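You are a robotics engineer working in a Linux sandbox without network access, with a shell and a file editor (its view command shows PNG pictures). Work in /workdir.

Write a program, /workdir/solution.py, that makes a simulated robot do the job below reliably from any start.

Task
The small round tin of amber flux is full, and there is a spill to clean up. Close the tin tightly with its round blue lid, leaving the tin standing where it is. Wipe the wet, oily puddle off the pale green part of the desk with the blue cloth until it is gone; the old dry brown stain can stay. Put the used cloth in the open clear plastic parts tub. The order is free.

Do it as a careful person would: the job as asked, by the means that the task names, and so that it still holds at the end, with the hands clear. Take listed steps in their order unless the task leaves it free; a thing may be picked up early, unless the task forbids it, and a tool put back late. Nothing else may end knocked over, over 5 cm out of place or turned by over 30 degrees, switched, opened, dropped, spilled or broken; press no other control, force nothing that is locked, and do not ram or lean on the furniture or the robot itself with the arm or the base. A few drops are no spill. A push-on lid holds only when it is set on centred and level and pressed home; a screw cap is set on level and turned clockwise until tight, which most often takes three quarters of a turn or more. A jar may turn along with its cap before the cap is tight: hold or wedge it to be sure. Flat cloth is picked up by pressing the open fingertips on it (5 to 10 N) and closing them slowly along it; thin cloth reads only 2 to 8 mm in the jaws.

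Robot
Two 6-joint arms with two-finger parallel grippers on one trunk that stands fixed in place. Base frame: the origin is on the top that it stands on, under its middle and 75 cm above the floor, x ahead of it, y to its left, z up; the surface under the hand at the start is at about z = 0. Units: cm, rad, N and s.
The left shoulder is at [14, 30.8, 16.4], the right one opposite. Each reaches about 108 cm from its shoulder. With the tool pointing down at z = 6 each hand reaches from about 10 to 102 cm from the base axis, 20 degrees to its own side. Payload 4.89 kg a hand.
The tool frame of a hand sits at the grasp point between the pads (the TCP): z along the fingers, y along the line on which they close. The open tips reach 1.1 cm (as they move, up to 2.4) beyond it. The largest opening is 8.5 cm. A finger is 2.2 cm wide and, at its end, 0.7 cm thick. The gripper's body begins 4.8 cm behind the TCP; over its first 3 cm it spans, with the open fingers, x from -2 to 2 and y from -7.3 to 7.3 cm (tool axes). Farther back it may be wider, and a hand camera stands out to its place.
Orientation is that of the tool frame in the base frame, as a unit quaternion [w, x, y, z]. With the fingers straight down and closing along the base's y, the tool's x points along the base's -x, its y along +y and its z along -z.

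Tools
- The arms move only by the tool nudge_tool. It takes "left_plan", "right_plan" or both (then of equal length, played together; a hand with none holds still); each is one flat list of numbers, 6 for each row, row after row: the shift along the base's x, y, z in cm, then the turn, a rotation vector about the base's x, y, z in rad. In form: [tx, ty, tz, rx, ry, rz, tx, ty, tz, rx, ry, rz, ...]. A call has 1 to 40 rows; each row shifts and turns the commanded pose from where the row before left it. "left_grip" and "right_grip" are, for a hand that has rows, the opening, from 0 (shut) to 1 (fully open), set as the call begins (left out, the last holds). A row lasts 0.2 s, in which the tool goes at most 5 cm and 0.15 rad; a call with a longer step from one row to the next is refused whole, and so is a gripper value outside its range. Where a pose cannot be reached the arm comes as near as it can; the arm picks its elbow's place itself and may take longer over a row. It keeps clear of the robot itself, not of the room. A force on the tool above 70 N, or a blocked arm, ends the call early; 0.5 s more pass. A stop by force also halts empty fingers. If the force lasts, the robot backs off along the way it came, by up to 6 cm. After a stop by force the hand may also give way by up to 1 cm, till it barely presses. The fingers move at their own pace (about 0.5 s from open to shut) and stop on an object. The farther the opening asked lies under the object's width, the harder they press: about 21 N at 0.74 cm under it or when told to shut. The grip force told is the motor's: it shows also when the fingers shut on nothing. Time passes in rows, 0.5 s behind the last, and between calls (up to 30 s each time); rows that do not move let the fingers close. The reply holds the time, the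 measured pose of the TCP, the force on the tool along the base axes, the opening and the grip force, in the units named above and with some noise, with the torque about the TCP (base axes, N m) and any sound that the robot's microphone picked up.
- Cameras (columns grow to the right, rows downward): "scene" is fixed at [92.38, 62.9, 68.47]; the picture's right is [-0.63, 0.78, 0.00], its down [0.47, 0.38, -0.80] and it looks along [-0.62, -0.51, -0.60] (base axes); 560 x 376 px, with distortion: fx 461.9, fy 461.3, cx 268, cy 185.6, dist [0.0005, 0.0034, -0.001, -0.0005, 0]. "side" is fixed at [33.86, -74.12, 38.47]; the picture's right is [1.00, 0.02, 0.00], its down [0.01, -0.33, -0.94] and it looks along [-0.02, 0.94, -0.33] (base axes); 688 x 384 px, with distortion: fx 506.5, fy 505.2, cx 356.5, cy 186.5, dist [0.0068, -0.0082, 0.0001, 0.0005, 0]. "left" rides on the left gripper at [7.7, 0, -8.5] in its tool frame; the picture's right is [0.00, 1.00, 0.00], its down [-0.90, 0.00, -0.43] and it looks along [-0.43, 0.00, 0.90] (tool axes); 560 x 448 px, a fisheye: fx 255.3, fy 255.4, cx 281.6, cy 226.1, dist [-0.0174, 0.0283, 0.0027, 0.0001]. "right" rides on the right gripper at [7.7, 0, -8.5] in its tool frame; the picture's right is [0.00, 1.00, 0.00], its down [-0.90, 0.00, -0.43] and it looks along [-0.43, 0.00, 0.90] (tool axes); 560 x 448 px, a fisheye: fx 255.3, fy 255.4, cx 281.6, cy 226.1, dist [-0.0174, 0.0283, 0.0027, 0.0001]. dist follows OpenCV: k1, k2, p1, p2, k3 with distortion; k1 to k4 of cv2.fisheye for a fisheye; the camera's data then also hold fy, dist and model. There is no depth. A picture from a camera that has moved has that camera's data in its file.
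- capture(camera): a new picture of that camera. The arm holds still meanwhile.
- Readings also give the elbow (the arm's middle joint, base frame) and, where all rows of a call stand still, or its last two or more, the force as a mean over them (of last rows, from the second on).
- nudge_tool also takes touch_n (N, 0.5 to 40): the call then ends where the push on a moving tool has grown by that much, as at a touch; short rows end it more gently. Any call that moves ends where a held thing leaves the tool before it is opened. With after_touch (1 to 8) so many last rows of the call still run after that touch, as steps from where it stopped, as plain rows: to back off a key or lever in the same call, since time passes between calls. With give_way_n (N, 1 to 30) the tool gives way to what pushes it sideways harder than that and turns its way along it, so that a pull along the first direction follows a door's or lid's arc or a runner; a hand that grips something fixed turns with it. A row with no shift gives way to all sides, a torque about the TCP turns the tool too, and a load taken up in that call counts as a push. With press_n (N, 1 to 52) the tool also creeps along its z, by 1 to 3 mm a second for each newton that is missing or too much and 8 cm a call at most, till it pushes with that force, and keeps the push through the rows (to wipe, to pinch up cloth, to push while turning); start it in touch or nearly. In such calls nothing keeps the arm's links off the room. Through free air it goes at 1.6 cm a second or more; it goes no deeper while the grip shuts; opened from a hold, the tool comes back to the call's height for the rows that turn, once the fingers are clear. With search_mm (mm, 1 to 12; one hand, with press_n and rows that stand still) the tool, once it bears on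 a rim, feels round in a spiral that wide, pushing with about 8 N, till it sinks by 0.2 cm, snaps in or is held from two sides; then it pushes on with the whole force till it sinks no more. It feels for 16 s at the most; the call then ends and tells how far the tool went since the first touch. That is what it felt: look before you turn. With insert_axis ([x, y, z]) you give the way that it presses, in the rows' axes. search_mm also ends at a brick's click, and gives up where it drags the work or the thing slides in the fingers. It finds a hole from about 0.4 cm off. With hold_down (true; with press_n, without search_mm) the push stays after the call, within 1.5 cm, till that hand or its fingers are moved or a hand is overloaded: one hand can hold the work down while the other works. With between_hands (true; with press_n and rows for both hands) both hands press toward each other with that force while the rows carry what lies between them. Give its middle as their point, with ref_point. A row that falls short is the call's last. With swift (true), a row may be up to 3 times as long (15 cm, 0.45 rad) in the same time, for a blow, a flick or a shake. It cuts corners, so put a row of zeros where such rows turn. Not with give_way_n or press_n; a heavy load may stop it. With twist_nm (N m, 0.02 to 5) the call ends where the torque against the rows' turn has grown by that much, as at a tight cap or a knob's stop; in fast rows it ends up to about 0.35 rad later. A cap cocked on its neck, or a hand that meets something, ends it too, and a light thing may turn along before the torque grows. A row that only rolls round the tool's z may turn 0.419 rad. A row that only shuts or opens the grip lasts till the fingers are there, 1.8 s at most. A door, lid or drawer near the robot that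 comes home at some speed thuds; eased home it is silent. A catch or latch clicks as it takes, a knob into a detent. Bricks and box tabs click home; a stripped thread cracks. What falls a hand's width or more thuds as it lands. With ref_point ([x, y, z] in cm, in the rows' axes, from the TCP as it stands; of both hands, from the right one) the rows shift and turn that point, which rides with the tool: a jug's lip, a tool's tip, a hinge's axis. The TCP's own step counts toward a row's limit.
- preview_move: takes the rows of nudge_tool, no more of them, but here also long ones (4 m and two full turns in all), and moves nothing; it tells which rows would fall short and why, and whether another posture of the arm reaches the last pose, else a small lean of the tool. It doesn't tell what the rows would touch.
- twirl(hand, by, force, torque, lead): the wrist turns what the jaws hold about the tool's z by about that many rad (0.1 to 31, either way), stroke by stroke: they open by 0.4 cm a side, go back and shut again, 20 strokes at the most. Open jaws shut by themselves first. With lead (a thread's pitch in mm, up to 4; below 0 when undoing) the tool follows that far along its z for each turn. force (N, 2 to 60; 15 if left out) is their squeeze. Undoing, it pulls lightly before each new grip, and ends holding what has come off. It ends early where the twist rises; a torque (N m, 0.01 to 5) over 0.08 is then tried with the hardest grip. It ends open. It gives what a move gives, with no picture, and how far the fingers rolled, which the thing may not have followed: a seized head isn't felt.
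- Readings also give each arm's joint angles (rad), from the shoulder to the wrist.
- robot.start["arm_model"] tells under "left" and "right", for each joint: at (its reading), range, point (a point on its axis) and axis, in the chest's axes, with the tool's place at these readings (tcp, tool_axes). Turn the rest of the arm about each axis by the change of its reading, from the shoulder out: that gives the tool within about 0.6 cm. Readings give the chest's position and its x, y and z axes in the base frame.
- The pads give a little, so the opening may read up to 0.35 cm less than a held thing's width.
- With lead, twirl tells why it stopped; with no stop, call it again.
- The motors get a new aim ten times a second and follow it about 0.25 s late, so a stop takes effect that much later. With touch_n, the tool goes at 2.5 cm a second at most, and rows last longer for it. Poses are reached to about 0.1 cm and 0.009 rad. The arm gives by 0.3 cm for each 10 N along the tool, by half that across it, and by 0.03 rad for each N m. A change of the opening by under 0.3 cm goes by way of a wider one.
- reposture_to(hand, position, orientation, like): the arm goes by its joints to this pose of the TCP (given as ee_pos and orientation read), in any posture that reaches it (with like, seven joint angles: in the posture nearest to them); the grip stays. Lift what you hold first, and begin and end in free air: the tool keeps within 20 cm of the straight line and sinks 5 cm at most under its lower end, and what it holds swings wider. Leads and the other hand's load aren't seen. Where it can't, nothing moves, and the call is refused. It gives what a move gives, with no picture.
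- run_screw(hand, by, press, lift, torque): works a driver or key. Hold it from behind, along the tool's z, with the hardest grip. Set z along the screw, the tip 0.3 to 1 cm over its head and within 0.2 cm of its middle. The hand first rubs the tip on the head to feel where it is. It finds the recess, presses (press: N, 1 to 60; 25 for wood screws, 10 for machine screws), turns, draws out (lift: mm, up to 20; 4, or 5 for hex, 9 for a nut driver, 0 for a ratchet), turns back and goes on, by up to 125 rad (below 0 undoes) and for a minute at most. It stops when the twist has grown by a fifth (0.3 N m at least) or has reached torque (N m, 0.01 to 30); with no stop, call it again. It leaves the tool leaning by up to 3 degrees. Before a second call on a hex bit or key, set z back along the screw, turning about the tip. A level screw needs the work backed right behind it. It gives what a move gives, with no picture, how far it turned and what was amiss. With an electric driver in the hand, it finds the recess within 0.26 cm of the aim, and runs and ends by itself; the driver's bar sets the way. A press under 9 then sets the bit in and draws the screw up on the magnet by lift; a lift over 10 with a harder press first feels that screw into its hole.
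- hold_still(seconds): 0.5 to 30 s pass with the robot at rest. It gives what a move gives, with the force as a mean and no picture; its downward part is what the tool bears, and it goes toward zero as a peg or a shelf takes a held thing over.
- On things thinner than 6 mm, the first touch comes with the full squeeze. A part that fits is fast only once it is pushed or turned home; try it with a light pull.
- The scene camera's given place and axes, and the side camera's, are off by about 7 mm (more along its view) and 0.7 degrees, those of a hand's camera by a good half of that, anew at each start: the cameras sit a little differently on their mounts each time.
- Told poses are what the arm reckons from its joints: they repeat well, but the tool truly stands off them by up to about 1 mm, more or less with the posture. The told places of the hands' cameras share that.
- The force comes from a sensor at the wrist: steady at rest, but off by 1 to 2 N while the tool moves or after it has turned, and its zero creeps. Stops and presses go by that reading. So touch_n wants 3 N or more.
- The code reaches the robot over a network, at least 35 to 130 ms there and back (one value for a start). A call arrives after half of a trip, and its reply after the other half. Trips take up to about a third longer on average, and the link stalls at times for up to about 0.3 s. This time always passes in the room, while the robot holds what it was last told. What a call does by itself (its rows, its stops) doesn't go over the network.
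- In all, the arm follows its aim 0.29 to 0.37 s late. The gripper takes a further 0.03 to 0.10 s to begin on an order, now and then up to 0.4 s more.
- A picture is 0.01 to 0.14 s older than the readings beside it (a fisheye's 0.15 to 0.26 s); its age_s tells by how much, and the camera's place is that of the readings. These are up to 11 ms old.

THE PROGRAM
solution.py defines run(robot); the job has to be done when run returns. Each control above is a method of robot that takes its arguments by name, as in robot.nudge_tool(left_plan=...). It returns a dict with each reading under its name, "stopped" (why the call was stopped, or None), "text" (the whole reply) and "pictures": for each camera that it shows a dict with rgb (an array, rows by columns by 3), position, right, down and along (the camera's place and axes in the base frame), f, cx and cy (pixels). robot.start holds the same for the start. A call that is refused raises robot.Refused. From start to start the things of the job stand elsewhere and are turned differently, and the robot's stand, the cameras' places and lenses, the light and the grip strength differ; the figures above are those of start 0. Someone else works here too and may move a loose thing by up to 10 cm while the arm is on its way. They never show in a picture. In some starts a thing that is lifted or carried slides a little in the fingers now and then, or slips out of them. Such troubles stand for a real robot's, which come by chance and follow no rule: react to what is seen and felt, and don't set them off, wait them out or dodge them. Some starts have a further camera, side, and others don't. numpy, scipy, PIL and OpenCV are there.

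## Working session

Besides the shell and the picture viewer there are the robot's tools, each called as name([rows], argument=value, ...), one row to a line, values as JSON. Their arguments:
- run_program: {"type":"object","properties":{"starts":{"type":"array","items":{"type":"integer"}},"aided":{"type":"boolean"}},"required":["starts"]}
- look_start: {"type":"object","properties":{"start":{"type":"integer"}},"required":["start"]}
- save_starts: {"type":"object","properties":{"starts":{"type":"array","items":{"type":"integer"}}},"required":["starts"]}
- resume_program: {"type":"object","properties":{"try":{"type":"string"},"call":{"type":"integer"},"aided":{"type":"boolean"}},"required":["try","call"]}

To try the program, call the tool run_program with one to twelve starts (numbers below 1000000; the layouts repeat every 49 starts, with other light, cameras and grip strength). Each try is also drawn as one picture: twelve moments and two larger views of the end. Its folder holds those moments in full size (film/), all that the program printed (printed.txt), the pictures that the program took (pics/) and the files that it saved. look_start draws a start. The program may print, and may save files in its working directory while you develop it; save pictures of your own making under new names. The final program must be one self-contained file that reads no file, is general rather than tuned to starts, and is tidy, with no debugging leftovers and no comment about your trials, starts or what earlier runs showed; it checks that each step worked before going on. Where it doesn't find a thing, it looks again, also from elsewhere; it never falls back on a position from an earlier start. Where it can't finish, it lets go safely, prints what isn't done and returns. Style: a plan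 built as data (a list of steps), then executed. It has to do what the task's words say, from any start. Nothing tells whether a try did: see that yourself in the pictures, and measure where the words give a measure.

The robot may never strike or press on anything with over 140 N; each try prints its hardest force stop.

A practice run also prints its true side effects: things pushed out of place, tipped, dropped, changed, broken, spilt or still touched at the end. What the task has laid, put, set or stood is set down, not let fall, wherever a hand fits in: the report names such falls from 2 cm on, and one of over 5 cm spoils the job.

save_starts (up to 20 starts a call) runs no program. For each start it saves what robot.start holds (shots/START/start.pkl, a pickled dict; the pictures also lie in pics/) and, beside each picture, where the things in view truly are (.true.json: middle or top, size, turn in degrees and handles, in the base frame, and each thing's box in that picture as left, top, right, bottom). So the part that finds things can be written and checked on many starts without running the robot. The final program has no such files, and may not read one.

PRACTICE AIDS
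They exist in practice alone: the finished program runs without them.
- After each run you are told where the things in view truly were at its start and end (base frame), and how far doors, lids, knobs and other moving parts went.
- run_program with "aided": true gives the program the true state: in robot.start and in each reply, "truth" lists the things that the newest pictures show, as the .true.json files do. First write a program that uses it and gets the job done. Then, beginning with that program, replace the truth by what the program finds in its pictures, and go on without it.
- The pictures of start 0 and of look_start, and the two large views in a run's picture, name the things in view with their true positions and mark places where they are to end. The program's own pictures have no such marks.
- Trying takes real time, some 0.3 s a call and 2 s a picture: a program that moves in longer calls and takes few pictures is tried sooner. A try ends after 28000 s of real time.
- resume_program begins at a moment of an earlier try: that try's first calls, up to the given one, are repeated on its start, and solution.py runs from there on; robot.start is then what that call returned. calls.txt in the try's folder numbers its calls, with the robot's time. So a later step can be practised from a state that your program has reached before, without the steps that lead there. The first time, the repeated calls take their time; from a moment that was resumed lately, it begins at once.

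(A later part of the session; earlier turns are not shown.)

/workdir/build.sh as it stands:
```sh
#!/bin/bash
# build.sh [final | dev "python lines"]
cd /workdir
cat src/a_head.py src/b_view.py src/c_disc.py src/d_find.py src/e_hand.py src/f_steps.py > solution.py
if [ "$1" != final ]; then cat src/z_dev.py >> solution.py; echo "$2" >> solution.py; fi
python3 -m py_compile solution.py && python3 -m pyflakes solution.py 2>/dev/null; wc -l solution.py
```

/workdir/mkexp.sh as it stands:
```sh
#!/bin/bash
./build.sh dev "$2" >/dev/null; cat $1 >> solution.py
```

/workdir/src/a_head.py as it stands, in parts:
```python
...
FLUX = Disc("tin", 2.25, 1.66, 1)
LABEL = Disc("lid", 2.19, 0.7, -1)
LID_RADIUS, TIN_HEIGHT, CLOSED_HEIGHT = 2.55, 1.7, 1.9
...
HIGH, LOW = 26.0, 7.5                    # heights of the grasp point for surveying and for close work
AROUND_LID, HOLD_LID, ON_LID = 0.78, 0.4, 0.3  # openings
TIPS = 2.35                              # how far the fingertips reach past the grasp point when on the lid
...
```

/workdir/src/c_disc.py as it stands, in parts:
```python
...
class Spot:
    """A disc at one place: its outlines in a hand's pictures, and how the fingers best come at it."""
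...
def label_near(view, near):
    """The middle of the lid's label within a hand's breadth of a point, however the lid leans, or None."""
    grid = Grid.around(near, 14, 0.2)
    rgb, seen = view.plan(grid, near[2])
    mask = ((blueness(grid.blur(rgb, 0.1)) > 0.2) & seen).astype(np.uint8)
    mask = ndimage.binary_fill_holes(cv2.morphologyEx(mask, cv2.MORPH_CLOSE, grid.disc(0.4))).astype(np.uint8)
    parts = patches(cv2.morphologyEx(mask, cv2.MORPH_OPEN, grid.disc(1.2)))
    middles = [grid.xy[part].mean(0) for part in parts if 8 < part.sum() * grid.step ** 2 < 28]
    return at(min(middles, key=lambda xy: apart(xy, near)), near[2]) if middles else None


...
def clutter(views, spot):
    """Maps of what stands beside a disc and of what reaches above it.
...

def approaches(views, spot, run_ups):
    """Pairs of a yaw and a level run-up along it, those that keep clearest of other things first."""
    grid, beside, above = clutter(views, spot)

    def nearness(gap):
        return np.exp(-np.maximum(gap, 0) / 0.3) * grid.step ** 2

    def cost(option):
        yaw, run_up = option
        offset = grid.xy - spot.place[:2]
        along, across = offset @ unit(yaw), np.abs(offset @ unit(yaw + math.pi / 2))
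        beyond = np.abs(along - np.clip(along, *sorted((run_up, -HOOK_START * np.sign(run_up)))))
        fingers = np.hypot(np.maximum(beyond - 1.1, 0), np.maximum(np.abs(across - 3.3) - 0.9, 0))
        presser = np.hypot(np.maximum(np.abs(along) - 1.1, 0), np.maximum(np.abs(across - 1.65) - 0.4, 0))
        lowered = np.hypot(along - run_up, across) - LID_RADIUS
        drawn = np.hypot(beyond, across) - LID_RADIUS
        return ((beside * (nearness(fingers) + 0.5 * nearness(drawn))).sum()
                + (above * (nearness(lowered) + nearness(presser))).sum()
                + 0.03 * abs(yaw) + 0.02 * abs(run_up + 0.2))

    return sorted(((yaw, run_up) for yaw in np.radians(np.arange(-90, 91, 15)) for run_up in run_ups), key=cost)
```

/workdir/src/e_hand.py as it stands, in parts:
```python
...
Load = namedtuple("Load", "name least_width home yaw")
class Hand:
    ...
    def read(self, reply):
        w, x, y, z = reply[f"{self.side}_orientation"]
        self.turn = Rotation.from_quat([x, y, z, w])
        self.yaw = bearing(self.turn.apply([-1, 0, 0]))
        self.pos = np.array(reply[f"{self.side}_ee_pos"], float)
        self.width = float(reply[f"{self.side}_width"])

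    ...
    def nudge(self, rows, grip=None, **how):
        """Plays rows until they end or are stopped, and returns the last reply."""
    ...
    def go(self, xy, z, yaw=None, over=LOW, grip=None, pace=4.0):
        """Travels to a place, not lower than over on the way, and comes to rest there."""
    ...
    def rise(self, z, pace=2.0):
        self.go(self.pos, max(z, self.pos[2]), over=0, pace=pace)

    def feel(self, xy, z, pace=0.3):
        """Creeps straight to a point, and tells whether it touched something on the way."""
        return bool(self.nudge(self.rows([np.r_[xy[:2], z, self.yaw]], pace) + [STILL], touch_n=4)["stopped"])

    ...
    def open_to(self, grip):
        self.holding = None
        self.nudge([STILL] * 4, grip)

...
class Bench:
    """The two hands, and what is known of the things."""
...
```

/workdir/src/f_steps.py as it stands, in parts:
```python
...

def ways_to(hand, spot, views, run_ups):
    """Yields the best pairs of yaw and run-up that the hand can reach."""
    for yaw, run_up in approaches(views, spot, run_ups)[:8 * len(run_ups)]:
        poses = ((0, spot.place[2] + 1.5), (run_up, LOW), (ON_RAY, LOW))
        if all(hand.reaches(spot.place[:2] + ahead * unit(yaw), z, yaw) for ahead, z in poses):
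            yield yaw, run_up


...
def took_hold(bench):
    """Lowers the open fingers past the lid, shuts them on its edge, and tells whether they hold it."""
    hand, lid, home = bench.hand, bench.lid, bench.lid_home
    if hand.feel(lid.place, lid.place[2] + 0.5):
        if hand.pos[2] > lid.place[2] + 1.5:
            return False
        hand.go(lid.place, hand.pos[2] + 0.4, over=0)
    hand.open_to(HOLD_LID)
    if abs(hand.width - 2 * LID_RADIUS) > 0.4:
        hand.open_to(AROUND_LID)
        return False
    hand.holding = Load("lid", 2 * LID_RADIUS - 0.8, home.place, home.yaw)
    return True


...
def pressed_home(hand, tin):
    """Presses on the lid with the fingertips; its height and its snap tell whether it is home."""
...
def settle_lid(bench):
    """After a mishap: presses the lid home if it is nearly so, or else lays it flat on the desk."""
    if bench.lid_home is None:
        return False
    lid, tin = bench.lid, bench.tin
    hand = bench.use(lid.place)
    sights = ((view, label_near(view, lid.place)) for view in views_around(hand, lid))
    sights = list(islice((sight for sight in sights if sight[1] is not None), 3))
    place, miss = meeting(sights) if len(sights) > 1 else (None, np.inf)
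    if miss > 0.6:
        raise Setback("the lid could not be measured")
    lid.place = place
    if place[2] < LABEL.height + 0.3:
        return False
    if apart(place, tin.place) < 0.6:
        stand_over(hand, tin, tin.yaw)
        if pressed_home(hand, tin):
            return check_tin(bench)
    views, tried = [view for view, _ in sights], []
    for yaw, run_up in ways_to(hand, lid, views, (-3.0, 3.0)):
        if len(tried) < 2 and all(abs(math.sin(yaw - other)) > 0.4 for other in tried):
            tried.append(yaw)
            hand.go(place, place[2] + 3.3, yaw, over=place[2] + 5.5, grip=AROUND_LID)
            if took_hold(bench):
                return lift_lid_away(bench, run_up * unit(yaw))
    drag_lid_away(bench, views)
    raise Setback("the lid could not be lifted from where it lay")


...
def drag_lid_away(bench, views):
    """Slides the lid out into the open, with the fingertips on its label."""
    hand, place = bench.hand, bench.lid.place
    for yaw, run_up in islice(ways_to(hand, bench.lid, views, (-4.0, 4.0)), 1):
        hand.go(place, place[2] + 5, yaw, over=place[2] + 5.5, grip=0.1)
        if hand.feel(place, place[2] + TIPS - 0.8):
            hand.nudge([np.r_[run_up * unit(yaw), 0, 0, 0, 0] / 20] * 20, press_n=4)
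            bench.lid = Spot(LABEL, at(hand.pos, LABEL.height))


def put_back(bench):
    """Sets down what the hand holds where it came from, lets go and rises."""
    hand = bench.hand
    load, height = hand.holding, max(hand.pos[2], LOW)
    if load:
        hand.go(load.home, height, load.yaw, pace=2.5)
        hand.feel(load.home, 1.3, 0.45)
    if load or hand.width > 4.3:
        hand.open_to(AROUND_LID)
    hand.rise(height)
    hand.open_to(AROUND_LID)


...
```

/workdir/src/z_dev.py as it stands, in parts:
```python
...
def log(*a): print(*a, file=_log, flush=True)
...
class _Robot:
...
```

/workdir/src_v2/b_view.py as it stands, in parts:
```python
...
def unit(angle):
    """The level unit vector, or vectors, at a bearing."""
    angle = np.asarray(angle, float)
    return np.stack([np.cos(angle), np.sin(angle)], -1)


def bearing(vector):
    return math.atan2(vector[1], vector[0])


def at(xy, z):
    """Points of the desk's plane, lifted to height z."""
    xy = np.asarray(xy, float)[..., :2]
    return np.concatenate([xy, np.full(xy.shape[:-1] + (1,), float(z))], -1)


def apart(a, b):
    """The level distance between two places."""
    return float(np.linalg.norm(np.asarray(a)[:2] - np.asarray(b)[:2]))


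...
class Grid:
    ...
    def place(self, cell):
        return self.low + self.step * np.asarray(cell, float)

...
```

```bash
cd /workdir; grep -v "capture\|calibrate\|preview" runs/020_start4/log.txt | cut -c1-170 | sed -n '141,230p'
```

```text
      TRUE flux tin [19.9, 27.6, 0.9] 0
      TRUE flux tin lid [19.0, 30.8, 1.3] 24
159 397.3 r 10 {'right_grip': 0.78} [19.29, 29.97, 5.12] F [-0.8, -0.9, -0.8] w 6.64 0.0  
160 399.9 r 12 {'touch_n': 4} [19.3, 30.03, 3.39] F [-0.1, 0.0, 1.4] w 6.64 0.2 stopped in row 10 (right hand): the force on the tool changed by as mu 
      TRUE flux tin lid [19.0, 30.8, 1.4] 24
    approaches [(-60, -4.0), (-75, -4.0), (-45, -4.0), (-15, -4.0), (-90, -4.0)]
175 403.3 r 12 {'right_grip': 0.1} [19.25, 30.02, 6.98] F [-0.1, 0.3, 0.2] w 0.76 0.1 stopped in row 5 (right hand): the held thing left the tool; the comma 
      TRUE flux tin [21.8, 26.8, 0.9] 0
      TRUE flux tin lid [19.4, 30.2, 2.6] 89
176 407.1 r 15 {'touch_n': 4} [19.24, 30.01, 3.35] F [-0.7, -0.1, 0.2] w 0.76 0.0  
      TRUE flux tin lid [19.4, 30.2, 2.5] 90
!! Setback the lid could not be lifted from where it lay
== put_back
177 409.7 r 9  [19.22, 29.99, 7.47] F [-0.4, 0.9, 0.4] w 0.76 0.1  
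      TRUE flux tin lid [19.3, 30.3, 2.6] 94
178 411.7 r 4 {'right_grip': 0.78} [19.22, 29.99, 7.46] F [-0.3, 0.2, 0.0] w 6.68 0.1  
      TRUE flux tin lid [17.5, 32.4, 0.3] 180
== find_lid
180 415.8 r 15  [29.8, 20.54, 20.02] F [-1.0, 0.8, 0.8] w 6.68 0.0  
    label_near None
183 419.4 r 13  [29.8, 20.54, 20.0] F [-1.2, 1.2, 1.9] w 6.68 0.0  
    label_near None
186 423.1 r 13  [49.92, 15.3, 19.99] F [-0.7, 0.5, 0.7] w 6.68 0.1  
    label_near None
189 426.7 r 13  [50.01, 15.14, 20.02] F [-1.8, 1.0, 2.1] w 6.68 0.1  
    label_near None
192 430.6 r 14  [46.99, 19.99, 26.02] F [-0.5, 0.2, 1.0] w 6.68 0.1  
195 434.5 r 12  [26.03, 16.33, 20.02] F [-0.3, -0.2, 0.8] w 6.68 0.2  
    label_near None
198 438.1 r 13  [26.09, 16.25, 20.0] F [-0.4, 1.4, 1.3] w 6.68 0.0  
    label_near None
201 441.8 r 13  [33.65, -5.25, 20.03] F [-1.0, 0.5, 1.0] w 6.68 0.0  
      TRUE clear parts tub [46.9, -13.8, 4.1] 0
    label_near None
204 445.4 r 13  [33.72, -5.22, 20.01] F [-1.4, 0.7, 2.2] w 6.68 0.1  
    label_near None
206 450.1 r 19  [61.99, -36.02, 29.98] F [-0.1, 0.3, 0.7] w 6.68 0.0  
208 458.2 l 36  [34.12, 26.69, 19.99] F [0.0, 0.8, -0.9] w 8.53 0.1  
    label_near [41.99 38.8   0.7 ]
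== settle_lid
210 460.1 l 4 {'left_grip': 0.78} [34.13, 26.69, 19.99] F [0.1, 0.6, -1.0] w 6.64 0.0  
212 463.7 l 13  [41.96, 38.77, 11.03] F [-0.8, 2.2, -1.0] w 6.64 0.1  
    label_near None
215 468.3 l 18  [41.98, 38.77, 11.01] F [0.1, -2.8, -0.1] w 6.64 0.0  
    label_near None
218 471.7 l 12  [41.98, 38.77, 11.0] F [-0.1, 0.0, -0.3] w 6.64 0.1  
    label_near None
221 476.0 l 16  [41.99, 38.77, 10.99] F [1.5, -4.1, 0.2] w 6.64 0.0  
    label_near None
224 482.2 l 26  [41.99, 38.78, 11.02] F [-0.7, 4.3, -1.4] w 6.64 0.0  
    label_near None
227 486.1 l 14  [42.01, 38.78, 11.01] F [-0.7, 1.6, -1.1] w 6.64 0.1  
    label_near None
230 489.5 l 12  [42.01, 38.78, 11.0] F [0.0, -1.0, -0.4] w 6.64 0.1  
    label_near None
!! Setback the lid could not be measured
== put_back
232 491.2 l 4 {'left_grip': 0.78} [42.01, 38.78, 11.0] F [0.4, -1.0, -0.3] w 6.64 0.1  
233 493.5 l 7  [42.0, 38.78, 11.0] F [0.4, -0.5, -0.1] w 6.64 0.1  
234 495.1 l 4 {'left_grip': 0.78} [42.0, 38.78, 11.0] F [0.2, -0.8, -0.8] w 6.64 0.0  
```

View /workdir/runs/020_start4/film.png

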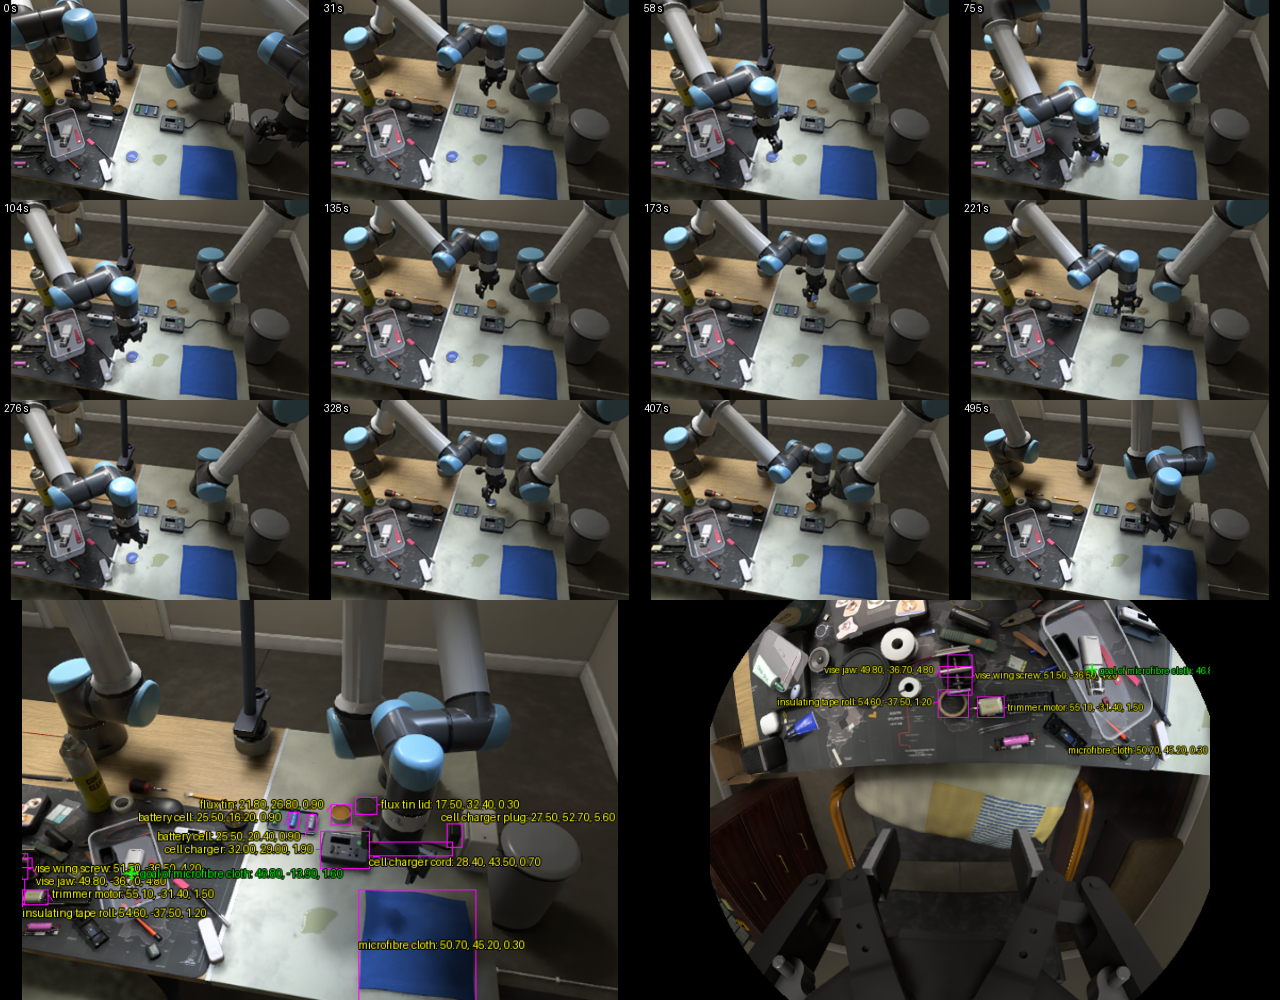

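```bash
cd /workdir; grep -n "^1[0-9][0-9] \|^19[0-9] " runs/020_start4/calls.txt | sed -n '92,100p'; wc -l runs/020_start4/calls.txt; head -3 runs/020_start4/calls.txt; cat > /tmp/exp7.py <<'EOF'
def run(robot):
    r = _Robot(robot); r.start = dict(robot.start); r.start['arm_model'] = {'left': {'point': [[6, 42, 0]]}, 'right': {'point': [[6, -42, 0]]}}
    r.start['pictures'] = {}
    bench = Bench(r); h = bench.hand = bench.right
    lid, tin = np.array([19.72, 26.98, 2.44]), np.array([19.97, 27.25, 1.66])
    d = unit(bearing(tin - lid))
    h.go(lid[:2] - 1.2 * d, 7.5, grip=0.0)
    h.feel(lid[:2] - 1.2 * d, 3.5, 0.2)
    h.nudge([np.r_[d * 0.1, 0, 0, 0, 0]] * 9, press_n=3)
    h.rise(6)
    t = Spot(FLUX, at(h.pos[:2] + 1.2 * d, 1.66))
    log(pressed_home(h, t))
EOF
./mkexp.sh /tmp/exp7.py ""; grep "303\.8\|361\.7" runs/020_start4/calls.txt
```

```text
191:191 297.1 s nudge_tool
192:192 297.2 s capture
193:193 299.6 s nudge_tool
194:194 302.0 s nudge_tool
195:195 303.8 s nudge_tool
196:196 304.0 s preview_move
197:197 308.2 s nudge_tool
198:198 308.3 s capture
199:199 310.7 s nudge_tool
351 runs/020_start4/calls.txt
1 4.6 s nudge_tool
2 4.7 s preview_move
3 9.1 s nudge_tool
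195 303.8 s nudge_tool
227 361.7 s nudge_tool
```

resume_program(try="020_start4", call=195, aided=true)

```text
start 4: the program ran to its end; ended at 328 s after 9 calls; force stops 0; side effects: none; picture: runs/021_start4/film.png
truly, at the start (base frame, cm): flux tin middle [19.9, 27.2, 0.9], turned 77.0 degrees; microfibre cloth middle [50.7, 45.2, 0.3], its own corners [[61.8, 35.2, 0.3], [61.0, 55.6, 0.3], [40.4, 54.8, 0.3], [41.2, 34.4, 0.4]], 100% lying open; clear parts tub top [46.8, -13.9, 1.6], turned 125.0 degrees; soldering iron button middle [35.4, -1.8, 4.4], slid to -0.0 (shut 0.0, open 0.1); black pen middle [50.7, 4.0, 0.8], turned 55.0 degrees; cordless soldering iron middle [35.4, 0.0, 3.4], turned 90.0 degrees; pink plastic hook middle [46.4, -3.8, 0.7], turned -120.0 degrees; white power bank middle [57.9, 6.5, 1.3], turned 34.0 degrees; flux tin lid middle [50.0, 15.0, 0.3], turned 90.0 degrees; pink pull tab middle [45.3, -9.8, 1.8], turned -144.0 degrees; soldering iron stand middle [35.4, -2.8, 2.0], turned 90.0 degrees; spare slide switch middle [52.8, -10.2, 2.0], turned 33.0 degrees; clear parts tub middle [46.9, -13.8, 4.1], turned 125.0 degrees; precision screwdriver middle [55.8, -9.4, 0.9], turned 61.0 degrees; patterned trimmer body middle [46.6, -14.1, 2.7], turned -169.0 degrees; black plastic cap middle [61.7, -3.7, 0.9], turned 45.0 degrees
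truly, at the end (base frame, cm): flux tin middle [20.5, 27.6, 0.9], turned 76.0 degrees; microfibre cloth middle [50.7, 45.2, 0.3], its own corners [[61.8, 35.2, 0.3], [61.0, 55.6, 0.3], [40.4, 54.8, 0.3], [41.2, 34.4, 0.4]], 100% lying open; clear parts tub top [46.8, -13.9, 1.6], turned 125.0 degrees; flux tin lid middle [19.1, 25.2, 1.4], turned -154.0 degrees; battery cell middle [25.5, 20.4, 0.9], turned -180.0 degrees; cell charger middle [32.0, 29.0, 1.9], turned -90.0 degrees; battery cell middle [25.5, 16.2, 0.9], turned -180.0 degrees; spare cell tray middle [25.5, 16.0, 0.5], turned 90.0 degrees; battery cell middle [25.5, 12.0, 0.9], turned -180.0 degrees; cell charger cord middle [28.4, 43.5, 0.7]; cell charger plug middle [27.5, 52.7, 5.6], turned 0.0 degrees; brass wool pot middle [28.4, 3.2, 1.6], turned 90.0 degrees; flux brush middle [21.8, -5.3, 0.4], turned -92.0 degrees; cordless soldering iron middle [35.4, 0.0, 3.4], turned 90.0 degrees; soldering iron stand middle [35.4, -2.8, 2.0], turned 90.0 degrees; black pen middle [50.7, 4.0, 0.8], turned 55.0 degrees
truly, parts that move: soldering iron button slides from 0 (shut) to 1 (open) mm: -0 at the start, -0 to -0 on the way, -0 at the end; charger button slides from 0 (shut) to 1 (open) mm: -0 at the start, -0 to -0 on the way, -0 at the end
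```

```bash
cd /workdir; cut -c1-200 $(ls -d runs/* | tail -1)/log.txt | tail -28
```

```text
      TRUE flux tin [19.9, 27.2, 0.9] 0
      TRUE microfibre cloth [50.7, 45.2, 0.3] [[61.8, 35.2, 0.3], [61.0, 55.6, 0.3], [40.4, 54.8, 0.3], [41.2, 34.4, 0.4]] 0.4
      TRUE flux tin lid [18.4, 24.8, 1.4] 25
      TRUE cordless soldering iron [35.4, 0.0, 3.4] 0
1 306.9 r 7 {'right_grip': 0.0} [18.85, 26.08, 7.47] F [-0.9, 0.0, -0.3] w 0.0 30.4  
2 311.1 r 22 {'touch_n': 4} [18.86, 26.12, 4.77] F [1.0, 0.3, 0.3] w 0.0 28.9 stopped in row 18 (right hand): the force on the tool changed by as mu 
      TRUE flux tin [19.9, 27.1, 0.9] 0
      TRUE flux tin lid [18.3, 24.5, 2.0] 0
3 313.7 r 9 {'press_n': 3} [19.48, 26.68, 4.73] F [-0.8, -1.3, 4.2] w 0.0 28.5  
      TRUE flux tin [20.4, 27.7, 0.8] 0
      TRUE flux tin lid [18.9, 25.0, 2.0] 0
4 315.9 r 7  [19.46, 26.76, 5.87] F [0.0, 0.1, -0.9] w 0.0 30.8  
      TRUE flux tin [20.4, 27.7, 0.9] 0
      TRUE flux tin lid [19.1, 25.3, 1.4] 26
5 317.7 r 4 {'right_grip': 0.3} [19.46, 26.77, 5.86] F [-0.3, -0.2, -1.3] w 2.6 0.1  
6 320.3 r 15 {'touch_n': 4} [19.94, 27.21, 4.75] F [0.3, 0.6, 1.8] w 2.6 0.1 stopped in row 10 (right hand): the force on the tool changed by as mu 
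      TRUE flux tin [20.5, 27.7, 0.9] 0
      TRUE flux tin lid [19.1, 25.2, 2.0] 1
7 323.5 r 12 {'press_n': 28} [19.98, 27.39, 4.62] F [-0.5, -1.8, 29.3] w 2.68 3.4  
      TRUE flux tin [20.5, 27.8, 0.8] 0
      TRUE flux tin lid [19.1, 25.4, 2.0] 0
8 325.5 r 10  [19.89, 27.2, 5.42] F [0.7, -0.1, 0.6] w 2.56 0.0 stopped in row 7 (right hand): the held thing left the tool; the comma 
      TRUE flux tin [20.5, 27.6, 0.9] 0
      TRUE flux tin lid [19.1, 25.2, 1.4] 26
9 328.1 r 9  [19.98, 27.32, 7.43] F [0.8, 0.4, 0.2] w 2.56 0.2  
False
```

```bash
cd /workdir; python3 - <<'EOF'
def sub(path, old, new):
    s = open(path).read()
    assert s.count(old) == 1, (path, old, s.count(old))
    open(path, 'w').write(s.replace(old, new))
f, c = 'src/f_steps.py', 'src/c_disc.py'
sub('src/a_head.py', 'AROUND_LID, HOLD_LID, ON_LID = 0.78, 0.4, 0.3 ', 'AROUND_LID, HOLD_LID, ON_LID = 0.78, 0.48, 0.3 ')
sub(c, '''def approaches(views, spot, run_ups):
    """Pairs of a yaw and a level run-up along it, those that keep clearest of other things first."""
    grid, beside, above = clutter(views, spot)
''', '''def approaches(views, spot, run_ups, tin=None):
    """Pairs of a yaw and a level run-up along it, those that keep clearest of other things first."""
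    grid, beside, above = clutter(views, spot)
    if tin is not None:
        beside[np.linalg.norm(grid.xy - tin.place[:2], axis=-1) < LID_RADIUS] = 1
''')
sub(c, 'np.radians(np.arange(-90, 91, 15))', 'np.radians(np.arange(-135, 136, 15))')
sub(c, '''    middles = [grid.xy[part].mean(0) for part in parts if 8 < part.sum() * grid.step ** 2 < 28]
''', '''    border = ~ndimage.binary_erosion(seen, iterations=2)
    middles = [grid.xy[part].mean(0) for part in parts
               if 8 < part.sum() * grid.step ** 2 < 28 and not (part & border).any()]
''')
sub(f, '''def ways_to(hand, spot, views, run_ups):
    """Yields the best pairs of yaw and run-up that the hand can reach."""
    for yaw, run_up in approaches(views, spot, run_ups)[:8 * len(run_ups)]:
''', '''def ways_to(hand, spot, views, run_ups, tin=None):
    """Yields the best pairs of yaw and run-up that the hand can reach."""
    for yaw, run_up in approaches(views, spot, run_ups, tin)[:8 * len(run_ups)]:
''')
sub(f, '''    if hand.feel(lid.place, lid.place[2] + 0.5):
        if hand.pos[2] > lid.place[2] + 1.5:
            return False
        hand.go(lid.place, hand.pos[2] + 0.4, over=0)
''', '''    touched = hand.feel(lid.place, lid.place[2] + 0.5)
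    if hand.pos[2] > lid.place[2] + 1.3:
        return False
    hand.rise(hand.pos[2] + (0.4 if touched else 0.7))
''')
sub(f, 'Load("lid", 2 * LID_RADIUS - 0.8,', 'Load("lid", 2 * LID_RADIUS - 0.6,')
sub(f, '''ways_to(hand, lid, views, (-3.0, 3.0)):''', '''ways_to(hand, lid, views, (-3.0, 3.0), tin):''')
sub(f, '''    for yaw, run_up in islice(ways_to(hand, bench.lid, views, (-4.0, 4.0)), 1):
        hand.go(place, place[2] + 5, yaw, over=place[2] + 5.5, grip=0.1)
        if hand.feel(place, place[2] + TIPS - 0.8):
            hand.nudge([np.r_[run_up * unit(yaw), 0, 0, 0, 0] / 20] * 20, press_n=4)
            bench.lid = Spot(LABEL, at(hand.pos, LABEL.height))
''', '''    yaw, run_up = approaches(views, bench.lid, (-4.0, 4.0), bench.tin)[0]
    away = run_up * unit(yaw)
    hand.rise(place[2] + 5)
    hand.go(place[:2] + 0.2 * away, place[2] + 5, over=0, grip=0.1)
    if hand.feel(hand.pos, place[2] + TIPS - 1):
        hand.nudge([np.r_[away, 0, 0, 0, 0] / 20] * 20, press_n=4)
        bench.lid = Spot(LABEL, at(hand.pos, LABEL.height))
''')
sub(f, '''    if apart(place, tin.place) < 0.6:
        stand_over''', '''    if apart(place, tin.place) < 0.5:
        stand_over''')
sub(f, '''    if load or hand.width > 4.3:
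        hand.open_to(AROUND_LID)
''', '''    if load or hand.width > 4.5:
        hand.open_to(AROUND_LID)
''')
EOF
./build.sh dev "_ONLY=[0]"
```

```text
1127 solution.py
```

run_program(starts=[0,25,29,3], aided=true)

```text
start 0: the program ran to its end; ended at 115 s after 69 calls; force stops 0; side effects: none; picture: runs/022_start0/film.png
truly, at the start (base frame, cm): flux tin middle [31.1, 9.6, 0.9], turned -104.0 degrees; microfibre cloth middle [45.7, 45.2, 0.3], its own corners [[56.8, 35.2, 0.3], [56.0, 55.6, 0.3], [35.4, 54.8, 0.3], [36.2, 34.4, 0.4]], 100% lying open; clear parts tub top [41.8, -13.9, 1.6], turned 125.0 degrees; black pen middle [45.7, 4.0, 0.8], turned 55.0 degrees; white power bank middle [52.9, 6.5, 1.3], turned 34.0 degrees; pink plastic hook middle [41.4, -3.8, 0.7], turned -120.0 degrees; black plastic cap middle [56.7, -3.7, 0.9], turned 45.0 degrees; spare slide switch middle [47.8, -10.2, 2.0], turned 33.0 degrees; precision screwdriver middle [50.8, -9.4, 0.9], turned 61.0 degrees; soldering iron button middle [30.4, -1.8, 4.4], slid to -0.0 (shut 0.0, open 0.1); flux tin lid middle [45.0, 15.0, 0.3], turned 90.0 degrees; pink pull tab middle [40.3, -9.8, 1.8], turned -144.0 degrees; clear parts tub middle [41.9, -13.8, 4.1], turned 125.0 degrees; cordless soldering iron middle [30.4, 0.0, 3.4], turned 90.0 degrees; patterned trimmer body middle [41.6, -14.1, 2.7], turned -169.0 degrees; soldering iron stand middle [30.4, -2.8, 2.0], turned 90.0 degrees
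truly, at the end (base frame, cm): flux tin middle [31.2, 9.6, 0.9], turned -103.0 degrees; microfibre cloth middle [45.7, 45.2, 0.3], its own corners [[56.8, 35.2, 0.3], [56.0, 55.6, 0.3], [35.4, 54.8, 0.3], [36.2, 34.4, 0.4]], 100% lying open; clear parts tub top [41.8, -13.9, 1.6], turned 125.0 degrees; flux tin lid middle [31.2, 9.6, 1.7], turned 1.0 degrees; soldering iron button middle [30.4, -1.8, 4.4], slid to -0.0 (shut 0.0, open 0.1); cordless soldering iron middle [30.4, 0.0, 3.4], turned 90.0 degrees; brass wool pot middle [23.4, 3.2, 1.6], turned 90.0 degrees; battery cell middle [20.5, 12.0, 0.9], turned 180.0 degrees; soldering iron stand middle [30.4, -2.8, 2.0], turned 90.0 degrees; battery cell middle [20.5, 16.2, 0.9], turned 180.0 degrees; spare cell tray middle [20.5, 16.0, 0.5], turned 90.0 degrees; battery cell middle [20.5, 20.4, 0.9], turned 180.0 degrees; black pen middle [45.7, 4.0, 0.8], turned 55.0 degrees; pink plastic hook middle [41.4, -3.8, 0.7], turned -120.0 degrees; cell charger middle [27.0, 29.0, 1.9], turned -90.0 degrees; pink pull tab middle [40.3, -9.8, 1.8], turned -144.0 degrees
truly, parts that move: soldering iron button slides from 0 (shut) to 1 (open) mm: -0 at the start, -0 to -0 on the way, -0 at the end; vise wing screw turns from 5160 (shut) to -2160 (open) degrees: -0 at the start, -0 to -0 on the way, -0 at the end; circuit board spring contact slides from -1 (shut) to 2 (open) mm: -0.3 at the start, -0.3 to -0.3 on the way, -0.3 at the end; vise jaw slides from -9 (shut) to 22 (open) mm: -0 at the start, -0 to -0 on the way, -0 at the end; curved tweezers leg turns from 0 (shut) to 3 (open) degrees: -0 at the start, -0 to -0 on the way, -0 at the end; cell charger spring contact slides from -1 (shut) to 2 (open) mm: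 -0.6 at the start, -0.6 to -0.6 on the way, -0.6 at the end; charger button slides from 0 (shut) to 1 (open) mm: -0 at the start, -0 to -0 on the way, -0 at the end; power bank button slides from 0 (shut) to 1 (open) mm: -0 at the start, -0 to -0 on the way, -0 at the end
done: close the tin

start 25: the program ran to its end; ended at 122 s after 69 calls; force stops 0; side effects: none; picture: runs/022_start25/film.png
truly, at the start (base frame, cm): flux tin middle [19.9, 20.8, 0.9], turned -85.0 degrees; microfibre cloth middle [50.7, 40.2, 0.3], its own corners [[61.8, 30.2, 0.3], [61.0, 50.6, 0.3], [40.4, 49.8, 0.3], [41.2, 29.4, 0.4]], 100% lying open; clear parts tub top [46.8, -18.9, 1.6], turned 125.0 degrees; white power bank middle [57.9, 1.5, 1.3], turned 34.0 degrees; black pen middle [50.7, -1.0, 0.8], turned 55.0 degrees; black plastic cap middle [61.7, -8.7, 0.9], turned 45.0 degrees; flux tin lid middle [50.0, 10.0, 0.3], turned 90.0 degrees; cell charger plug middle [27.5, 47.7, 5.6], turned 0.0 degrees; spare slide switch middle [52.8, -15.2, 2.0], turned 33.0 degrees; pink plastic hook middle [46.4, -8.8, 0.7], turned -120.0 degrees; precision screwdriver middle [55.8, -14.4, 0.9], turned 61.0 degrees; pink pull tab middle [45.3, -14.8, 1.8], turned -144.0 degrees; soldering iron button middle [35.4, -6.8, 4.4], slid to -0.0 (shut 0.0, open 0.1); clear parts tub middle [46.9, -18.8, 4.1], turned 125.0 degrees; cordless soldering iron middle [35.4, -5.0, 3.4], turned 90.0 degrees; patterned trimmer body middle [46.6, -19.1, 2.7], turned -169.0 degrees
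truly, at the end (base frame, cm): flux tin middle [20.1, 21.3, 0.9], turned -87.0 degrees; microfibre cloth middle [50.7, 40.2, 0.3], its own corners [[61.8, 30.2, 0.3], [61.0, 50.6, 0.3], [40.4, 49.8, 0.3], [41.2, 29.4, 0.4]], 100% lying open; clear parts tub top [46.8, -18.9, 1.6], turned 125.0 degrees; flux tin lid middle [20.1, 21.3, 1.6], turned 180.0 degrees; battery cell middle [25.5, 15.4, 0.9], turned 180.0 degrees; charger button middle [30.8, 27.0, 2.5], slid to -0.0 (shut 0.0, open 0.1); battery cell middle [25.5, 11.2, 0.9], turned 180.0 degrees; cell charger spring contact middle [33.7, 26.2, 3.0], slid to -0.06 (shut -0.1, open 0.2); cell charger middle [32.0, 24.0, 1.9], turned -90.0 degrees; spare cell tray middle [25.5, 11.0, 0.5], turned 90.0 degrees; battery cell middle [25.5, 7.0, 0.9], turned 180.0 degrees; cell charger cord middle [28.4, 38.5, 0.7]; cell charger plug middle [27.5, 47.7, 5.6], turned 0.0 degrees; brass wool pot middle [28.4, -1.8, 1.6], turned 90.0 degrees; cordless soldering iron middle [35.4, -5.0, 3.4], turned 90.0 degrees; flux brush middle [21.8, -10.3, 0.4], turned -92.0 degrees
truly, parts that move: soldering iron button slides from 0 (shut) to 1 (open) mm: -0 at the start, -0 to -0 on the way, -0 at the end; vise wing screw turns from 5160 (shut) to -2160 (open) degrees: -0 at the start, -0 to -0 on the way, -0 at the end; vise jaw slides from -9 (shut) to 22 (open) mm: -0 at the start, -0 to -0 on the way, -0 at the end; circuit board spring contact slides from -1 (shut) to 2 (open) mm: -0.3 at the start, -0.3 to -0.3 on the way, -0.3 at the end; curved tweezers leg turns from 0 (shut) to 3 (open) degrees: -0 at the start, -0 to -0 on the way, -0 at the end; trimmer power button slides from 0 (shut) to 1 (open) mm: -0 at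 the start, -0 to -0 on the way, -0 at the end; cell charger spring contact slides from -1 (shut) to 2 (open) mm: -0.6 at the start, -0.6 to -0.6 on the way, -0.6 at the end; charger button slides from 0 (shut) to 1 (open) mm: -0 at the start, -0 to -0 on the way, -0 at the end
done: close the tin

start 29: the program ran to its end; ended at 128 s after 71 calls; force stops 0; side effects: none; picture: runs/022_start29/film.png
truly, at the start (base frame, cm): flux tin middle [14.8, 27.0, 0.9], turned -113.0 degrees; microfibre cloth middle [45.7, 45.2, 0.3], its own corners [[56.8, 35.2, 0.3], [56.0, 55.6, 0.3], [35.4, 54.8, 0.3], [36.2, 34.4, 0.4]], 100% lying open; clear parts tub top [41.8, -13.9, 1.6], turned 125.0 degrees; cell charger plug middle [22.5, 52.7, 5.6], turned 0.0 degrees; black pen middle [45.7, 4.0, 0.8], turned 55.0 degrees; white power bank middle [52.9, 6.5, 1.3], turned 34.0 degrees; pink plastic hook middle [41.4, -3.8, 0.7], turned -120.0 degrees; spare slide switch middle [47.8, -10.2, 2.0], turned 33.0 degrees; soldering iron button middle [30.4, -1.8, 4.4], slid to -0.0 (shut 0.0, open 0.1); black plastic cap middle [56.7, -3.7, 0.9], turned 45.0 degrees; precision screwdriver middle [50.8, -9.4, 0.9], turned 61.0 degrees; pink pull tab middle [40.3, -9.8, 1.8], turned -144.0 degrees; flux tin lid middle [45.0, 15.0, 0.3], turned 90.0 degrees; clear parts tub middle [41.9, -13.8, 4.1], turned 125.0 degrees; cordless soldering iron middle [30.4, 0.0, 3.4], turned 90.0 degrees; patterned trimmer body middle [41.6, -14.1, 2.7], turned -169.0 degrees
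truly, at the end (base frame, cm): flux tin middle [15.2, 27.7, 0.9], turned -113.0 degrees; microfibre cloth middle [45.7, 45.2, 0.3], its own corners [[56.8, 35.2, 0.3], [56.0, 55.6, 0.3], [35.4, 54.8, 0.3], [36.2, 34.4, 0.4]], 100% lying open; clear parts tub top [41.8, -13.9, 1.6], turned 125.0 degrees; flux tin lid middle [15.2, 27.7, 1.6], turned 156.0 degrees; charger button middle [25.8, 32.0, 2.5], slid to -0.0 (shut 0.0, open 0.1); battery cell middle [20.5, 20.4, 0.9], turned 180.0 degrees; cell charger spring contact middle [28.7, 31.2, 3.0], slid to -0.06 (shut -0.1, open 0.2); cell charger middle [27.0, 29.0, 1.9], turned -90.0 degrees; battery cell middle [20.5, 16.2, 0.9], turned 180.0 degrees; spare cell tray middle [20.5, 16.0, 0.5], turned 90.0 degrees; battery cell middle [20.5, 12.0, 0.9], turned 180.0 degrees; cell charger cord middle [23.4, 43.5, 0.7]; cell charger plug middle [22.5, 52.7, 5.6], turned 0.0 degrees; brass wool pot middle [23.4, 3.2, 1.6], turned 90.0 degrees; soldering iron button middle [30.4, -1.8, 4.4], slid to -0.0 (shut 0.0, open 0.1); cordless soldering iron middle [30.4, 0.0, 3.4], turned 90.0 degrees
truly, parts that move: soldering iron button slides from 0 (shut) to 1 (open) mm: -0 at the start, -0 to -0 on the way, -0 at the end; vise wing screw turns from 5160 (shut) to -2160 (open) degrees: -0 at the start, -0 to -0 on the way, -0 at the end; circuit board spring contact slides from -1 (shut) to 2 (open) mm: -0.3 at the start, -0.3 to -0.3 on the way, -0.3 at the end; vise jaw slides from -9 (shut) to 22 (open) mm: -0 at the start, -0 to -0 on the way, -0 at the end; curved tweezers leg turns from 0 (shut) to 3 (open) degrees: -0 at the start, -0 to -0 on the way, -0 at the end; cell charger spring contact slides from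 -1 (shut) to 2 (open) mm: -0.6 at the start, -0.6 to -0.6 on the way, -0.6 at the end; charger button slides from 0 (shut) to 1 (open) mm: -0 at the start, -0 to -0 on the way, -0 at the end; trimmer power button slides from 0 (shut) to 1 (open) mm: -0 at the start, -0 to -0 on the way, -0 at the end
done: close the tin

start 3: the program ran to its end; ended at 106 s after 69 calls; force stops 0; side effects: none; picture: runs/022_start3/film.png
truly, at the start (base frame, cm): flux tin middle [56.1, 12.7, 0.9], turned -80.0 degrees; microfibre cloth middle [45.7, 40.2, 0.3], its own corners [[56.8, 30.2, 0.3], [56.0, 50.6, 0.3], [35.4, 49.8, 0.3], [36.2, 29.4, 0.4]], 100% lying open; clear parts tub top [41.8, -18.9, 1.6], turned 125.0 degrees; black plastic cap middle [56.7, -8.7, 0.9], turned 45.0 degrees; spare slide switch middle [47.8, -15.2, 2.0], turned 33.0 degrees; precision screwdriver middle [50.8, -14.4, 0.9], turned 61.0 degrees; white power bank middle [52.9, 1.5, 1.3], turned 34.0 degrees; clear parts tub middle [41.9, -18.8, 4.1], turned 125.0 degrees; black pen middle [45.7, -1.0, 0.8], turned 55.0 degrees; patterned trimmer body middle [41.6, -19.1, 2.7], turned -169.0 degrees; trimmer cover middle [54.4, -22.6, 1.0], turned 57.0 degrees; pink pull tab middle [40.3, -14.8, 1.8], turned -144.0 degrees; pink plastic hook middle [41.4, -8.8, 0.7], turned -120.0 degrees; trimmer power button middle [52.9, -25.1, 1.0], slid to -0.0 (shut 0.0, open 0.1); black trimmer stand middle [40.5, -24.4, 3.1], turned 125.0 degrees; wire nippers handle middle [41.4, -24.1, 0.8], turned to 0.0 degrees (shut -10.0, open 0.0)
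truly, at the end (base frame, cm): flux tin middle [56.8, 12.6, 0.9], turned -80.0 degrees; microfibre cloth middle [45.7, 40.2, 0.3], its own corners [[56.8, 30.2, 0.3], [56.0, 50.6, 0.3], [35.4, 49.8, 0.3], [36.2, 29.4, 0.4]], 100% lying open; clear parts tub top [41.8, -18.9, 1.6], turned 125.0 degrees; flux tin lid middle [56.8, 12.6, 1.6], turned 90.0 degrees; power bank button middle [56.1, 3.7, 2.3], slid to -0.0 (shut 0.0, open 0.1); white power bank middle [52.9, 1.5, 1.3], turned 34.0 degrees; black pen middle [45.7, -1.0, 0.8], turned 55.0 degrees; black plastic cap middle [56.7, -8.7, 0.9], turned 45.0 degrees; battery cell middle [55.8, -31.9, 1.1], turned 101.0 degrees; circuit board middle [56.2, -32.2, 1.1], turned 101.0 degrees; vise wing screw middle [46.5, -41.5, 4.2], turned to -0.0 degrees (shut 5160.0, open -2160.0); curved tweezers leg middle [53.2, -32.8, 0.7], turned to -0.0 degrees (shut 0.0, open 3.0); curved tweezers middle [53.3, -33.7, 0.7], turned -76.0 degrees; trimmer motor middle [50.1, -36.4, 1.5], turned 100.0 degrees; vise jaw middle [44.8, -41.7, 4.8], slid to -0.0 (shut -0.9, open 2.2); insulating tape roll middle [49.6, -42.5, 1.2], turned 90.0 degrees
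truly, parts that move: trimmer power button slides from 0 (shut) to 1 (open) mm: -0 at the start, -0 to -0 on the way, -0 at the end; wire nippers handle turns from -10 (shut) to 0 (open) degrees: 0 at the start, 0 to 0 on the way, 0 at the end; vise wing screw turns from 5160 (shut) to -2160 (open) degrees: -0 at the start, -0 to -0 on the way, -0 at the end; curved tweezers leg turns from 0 (shut) to 3 (open) degrees: -0 at the start, -0 to -0 on the way, -0 at the end; vise jaw slides from -9 (shut) to 22 (open) mm: -0 at the start, -0 to -0 on the way, -0 at the end; soldering iron button slides from 0 (shut) to 1 (open) mm: -0 at the start, -0 to -0 on the way, -0 at the end; cell charger spring contact slides from -1 (shut) to 2 (open) mm: -0.6 at the start, -0.6 to -0.6 on the way, -0.6 at the end; power bank button slides from 0 (shut) to 1 (open) mm: -0 at the start, -0 to -0 on the way, -0 at the end
done: close the tin
```

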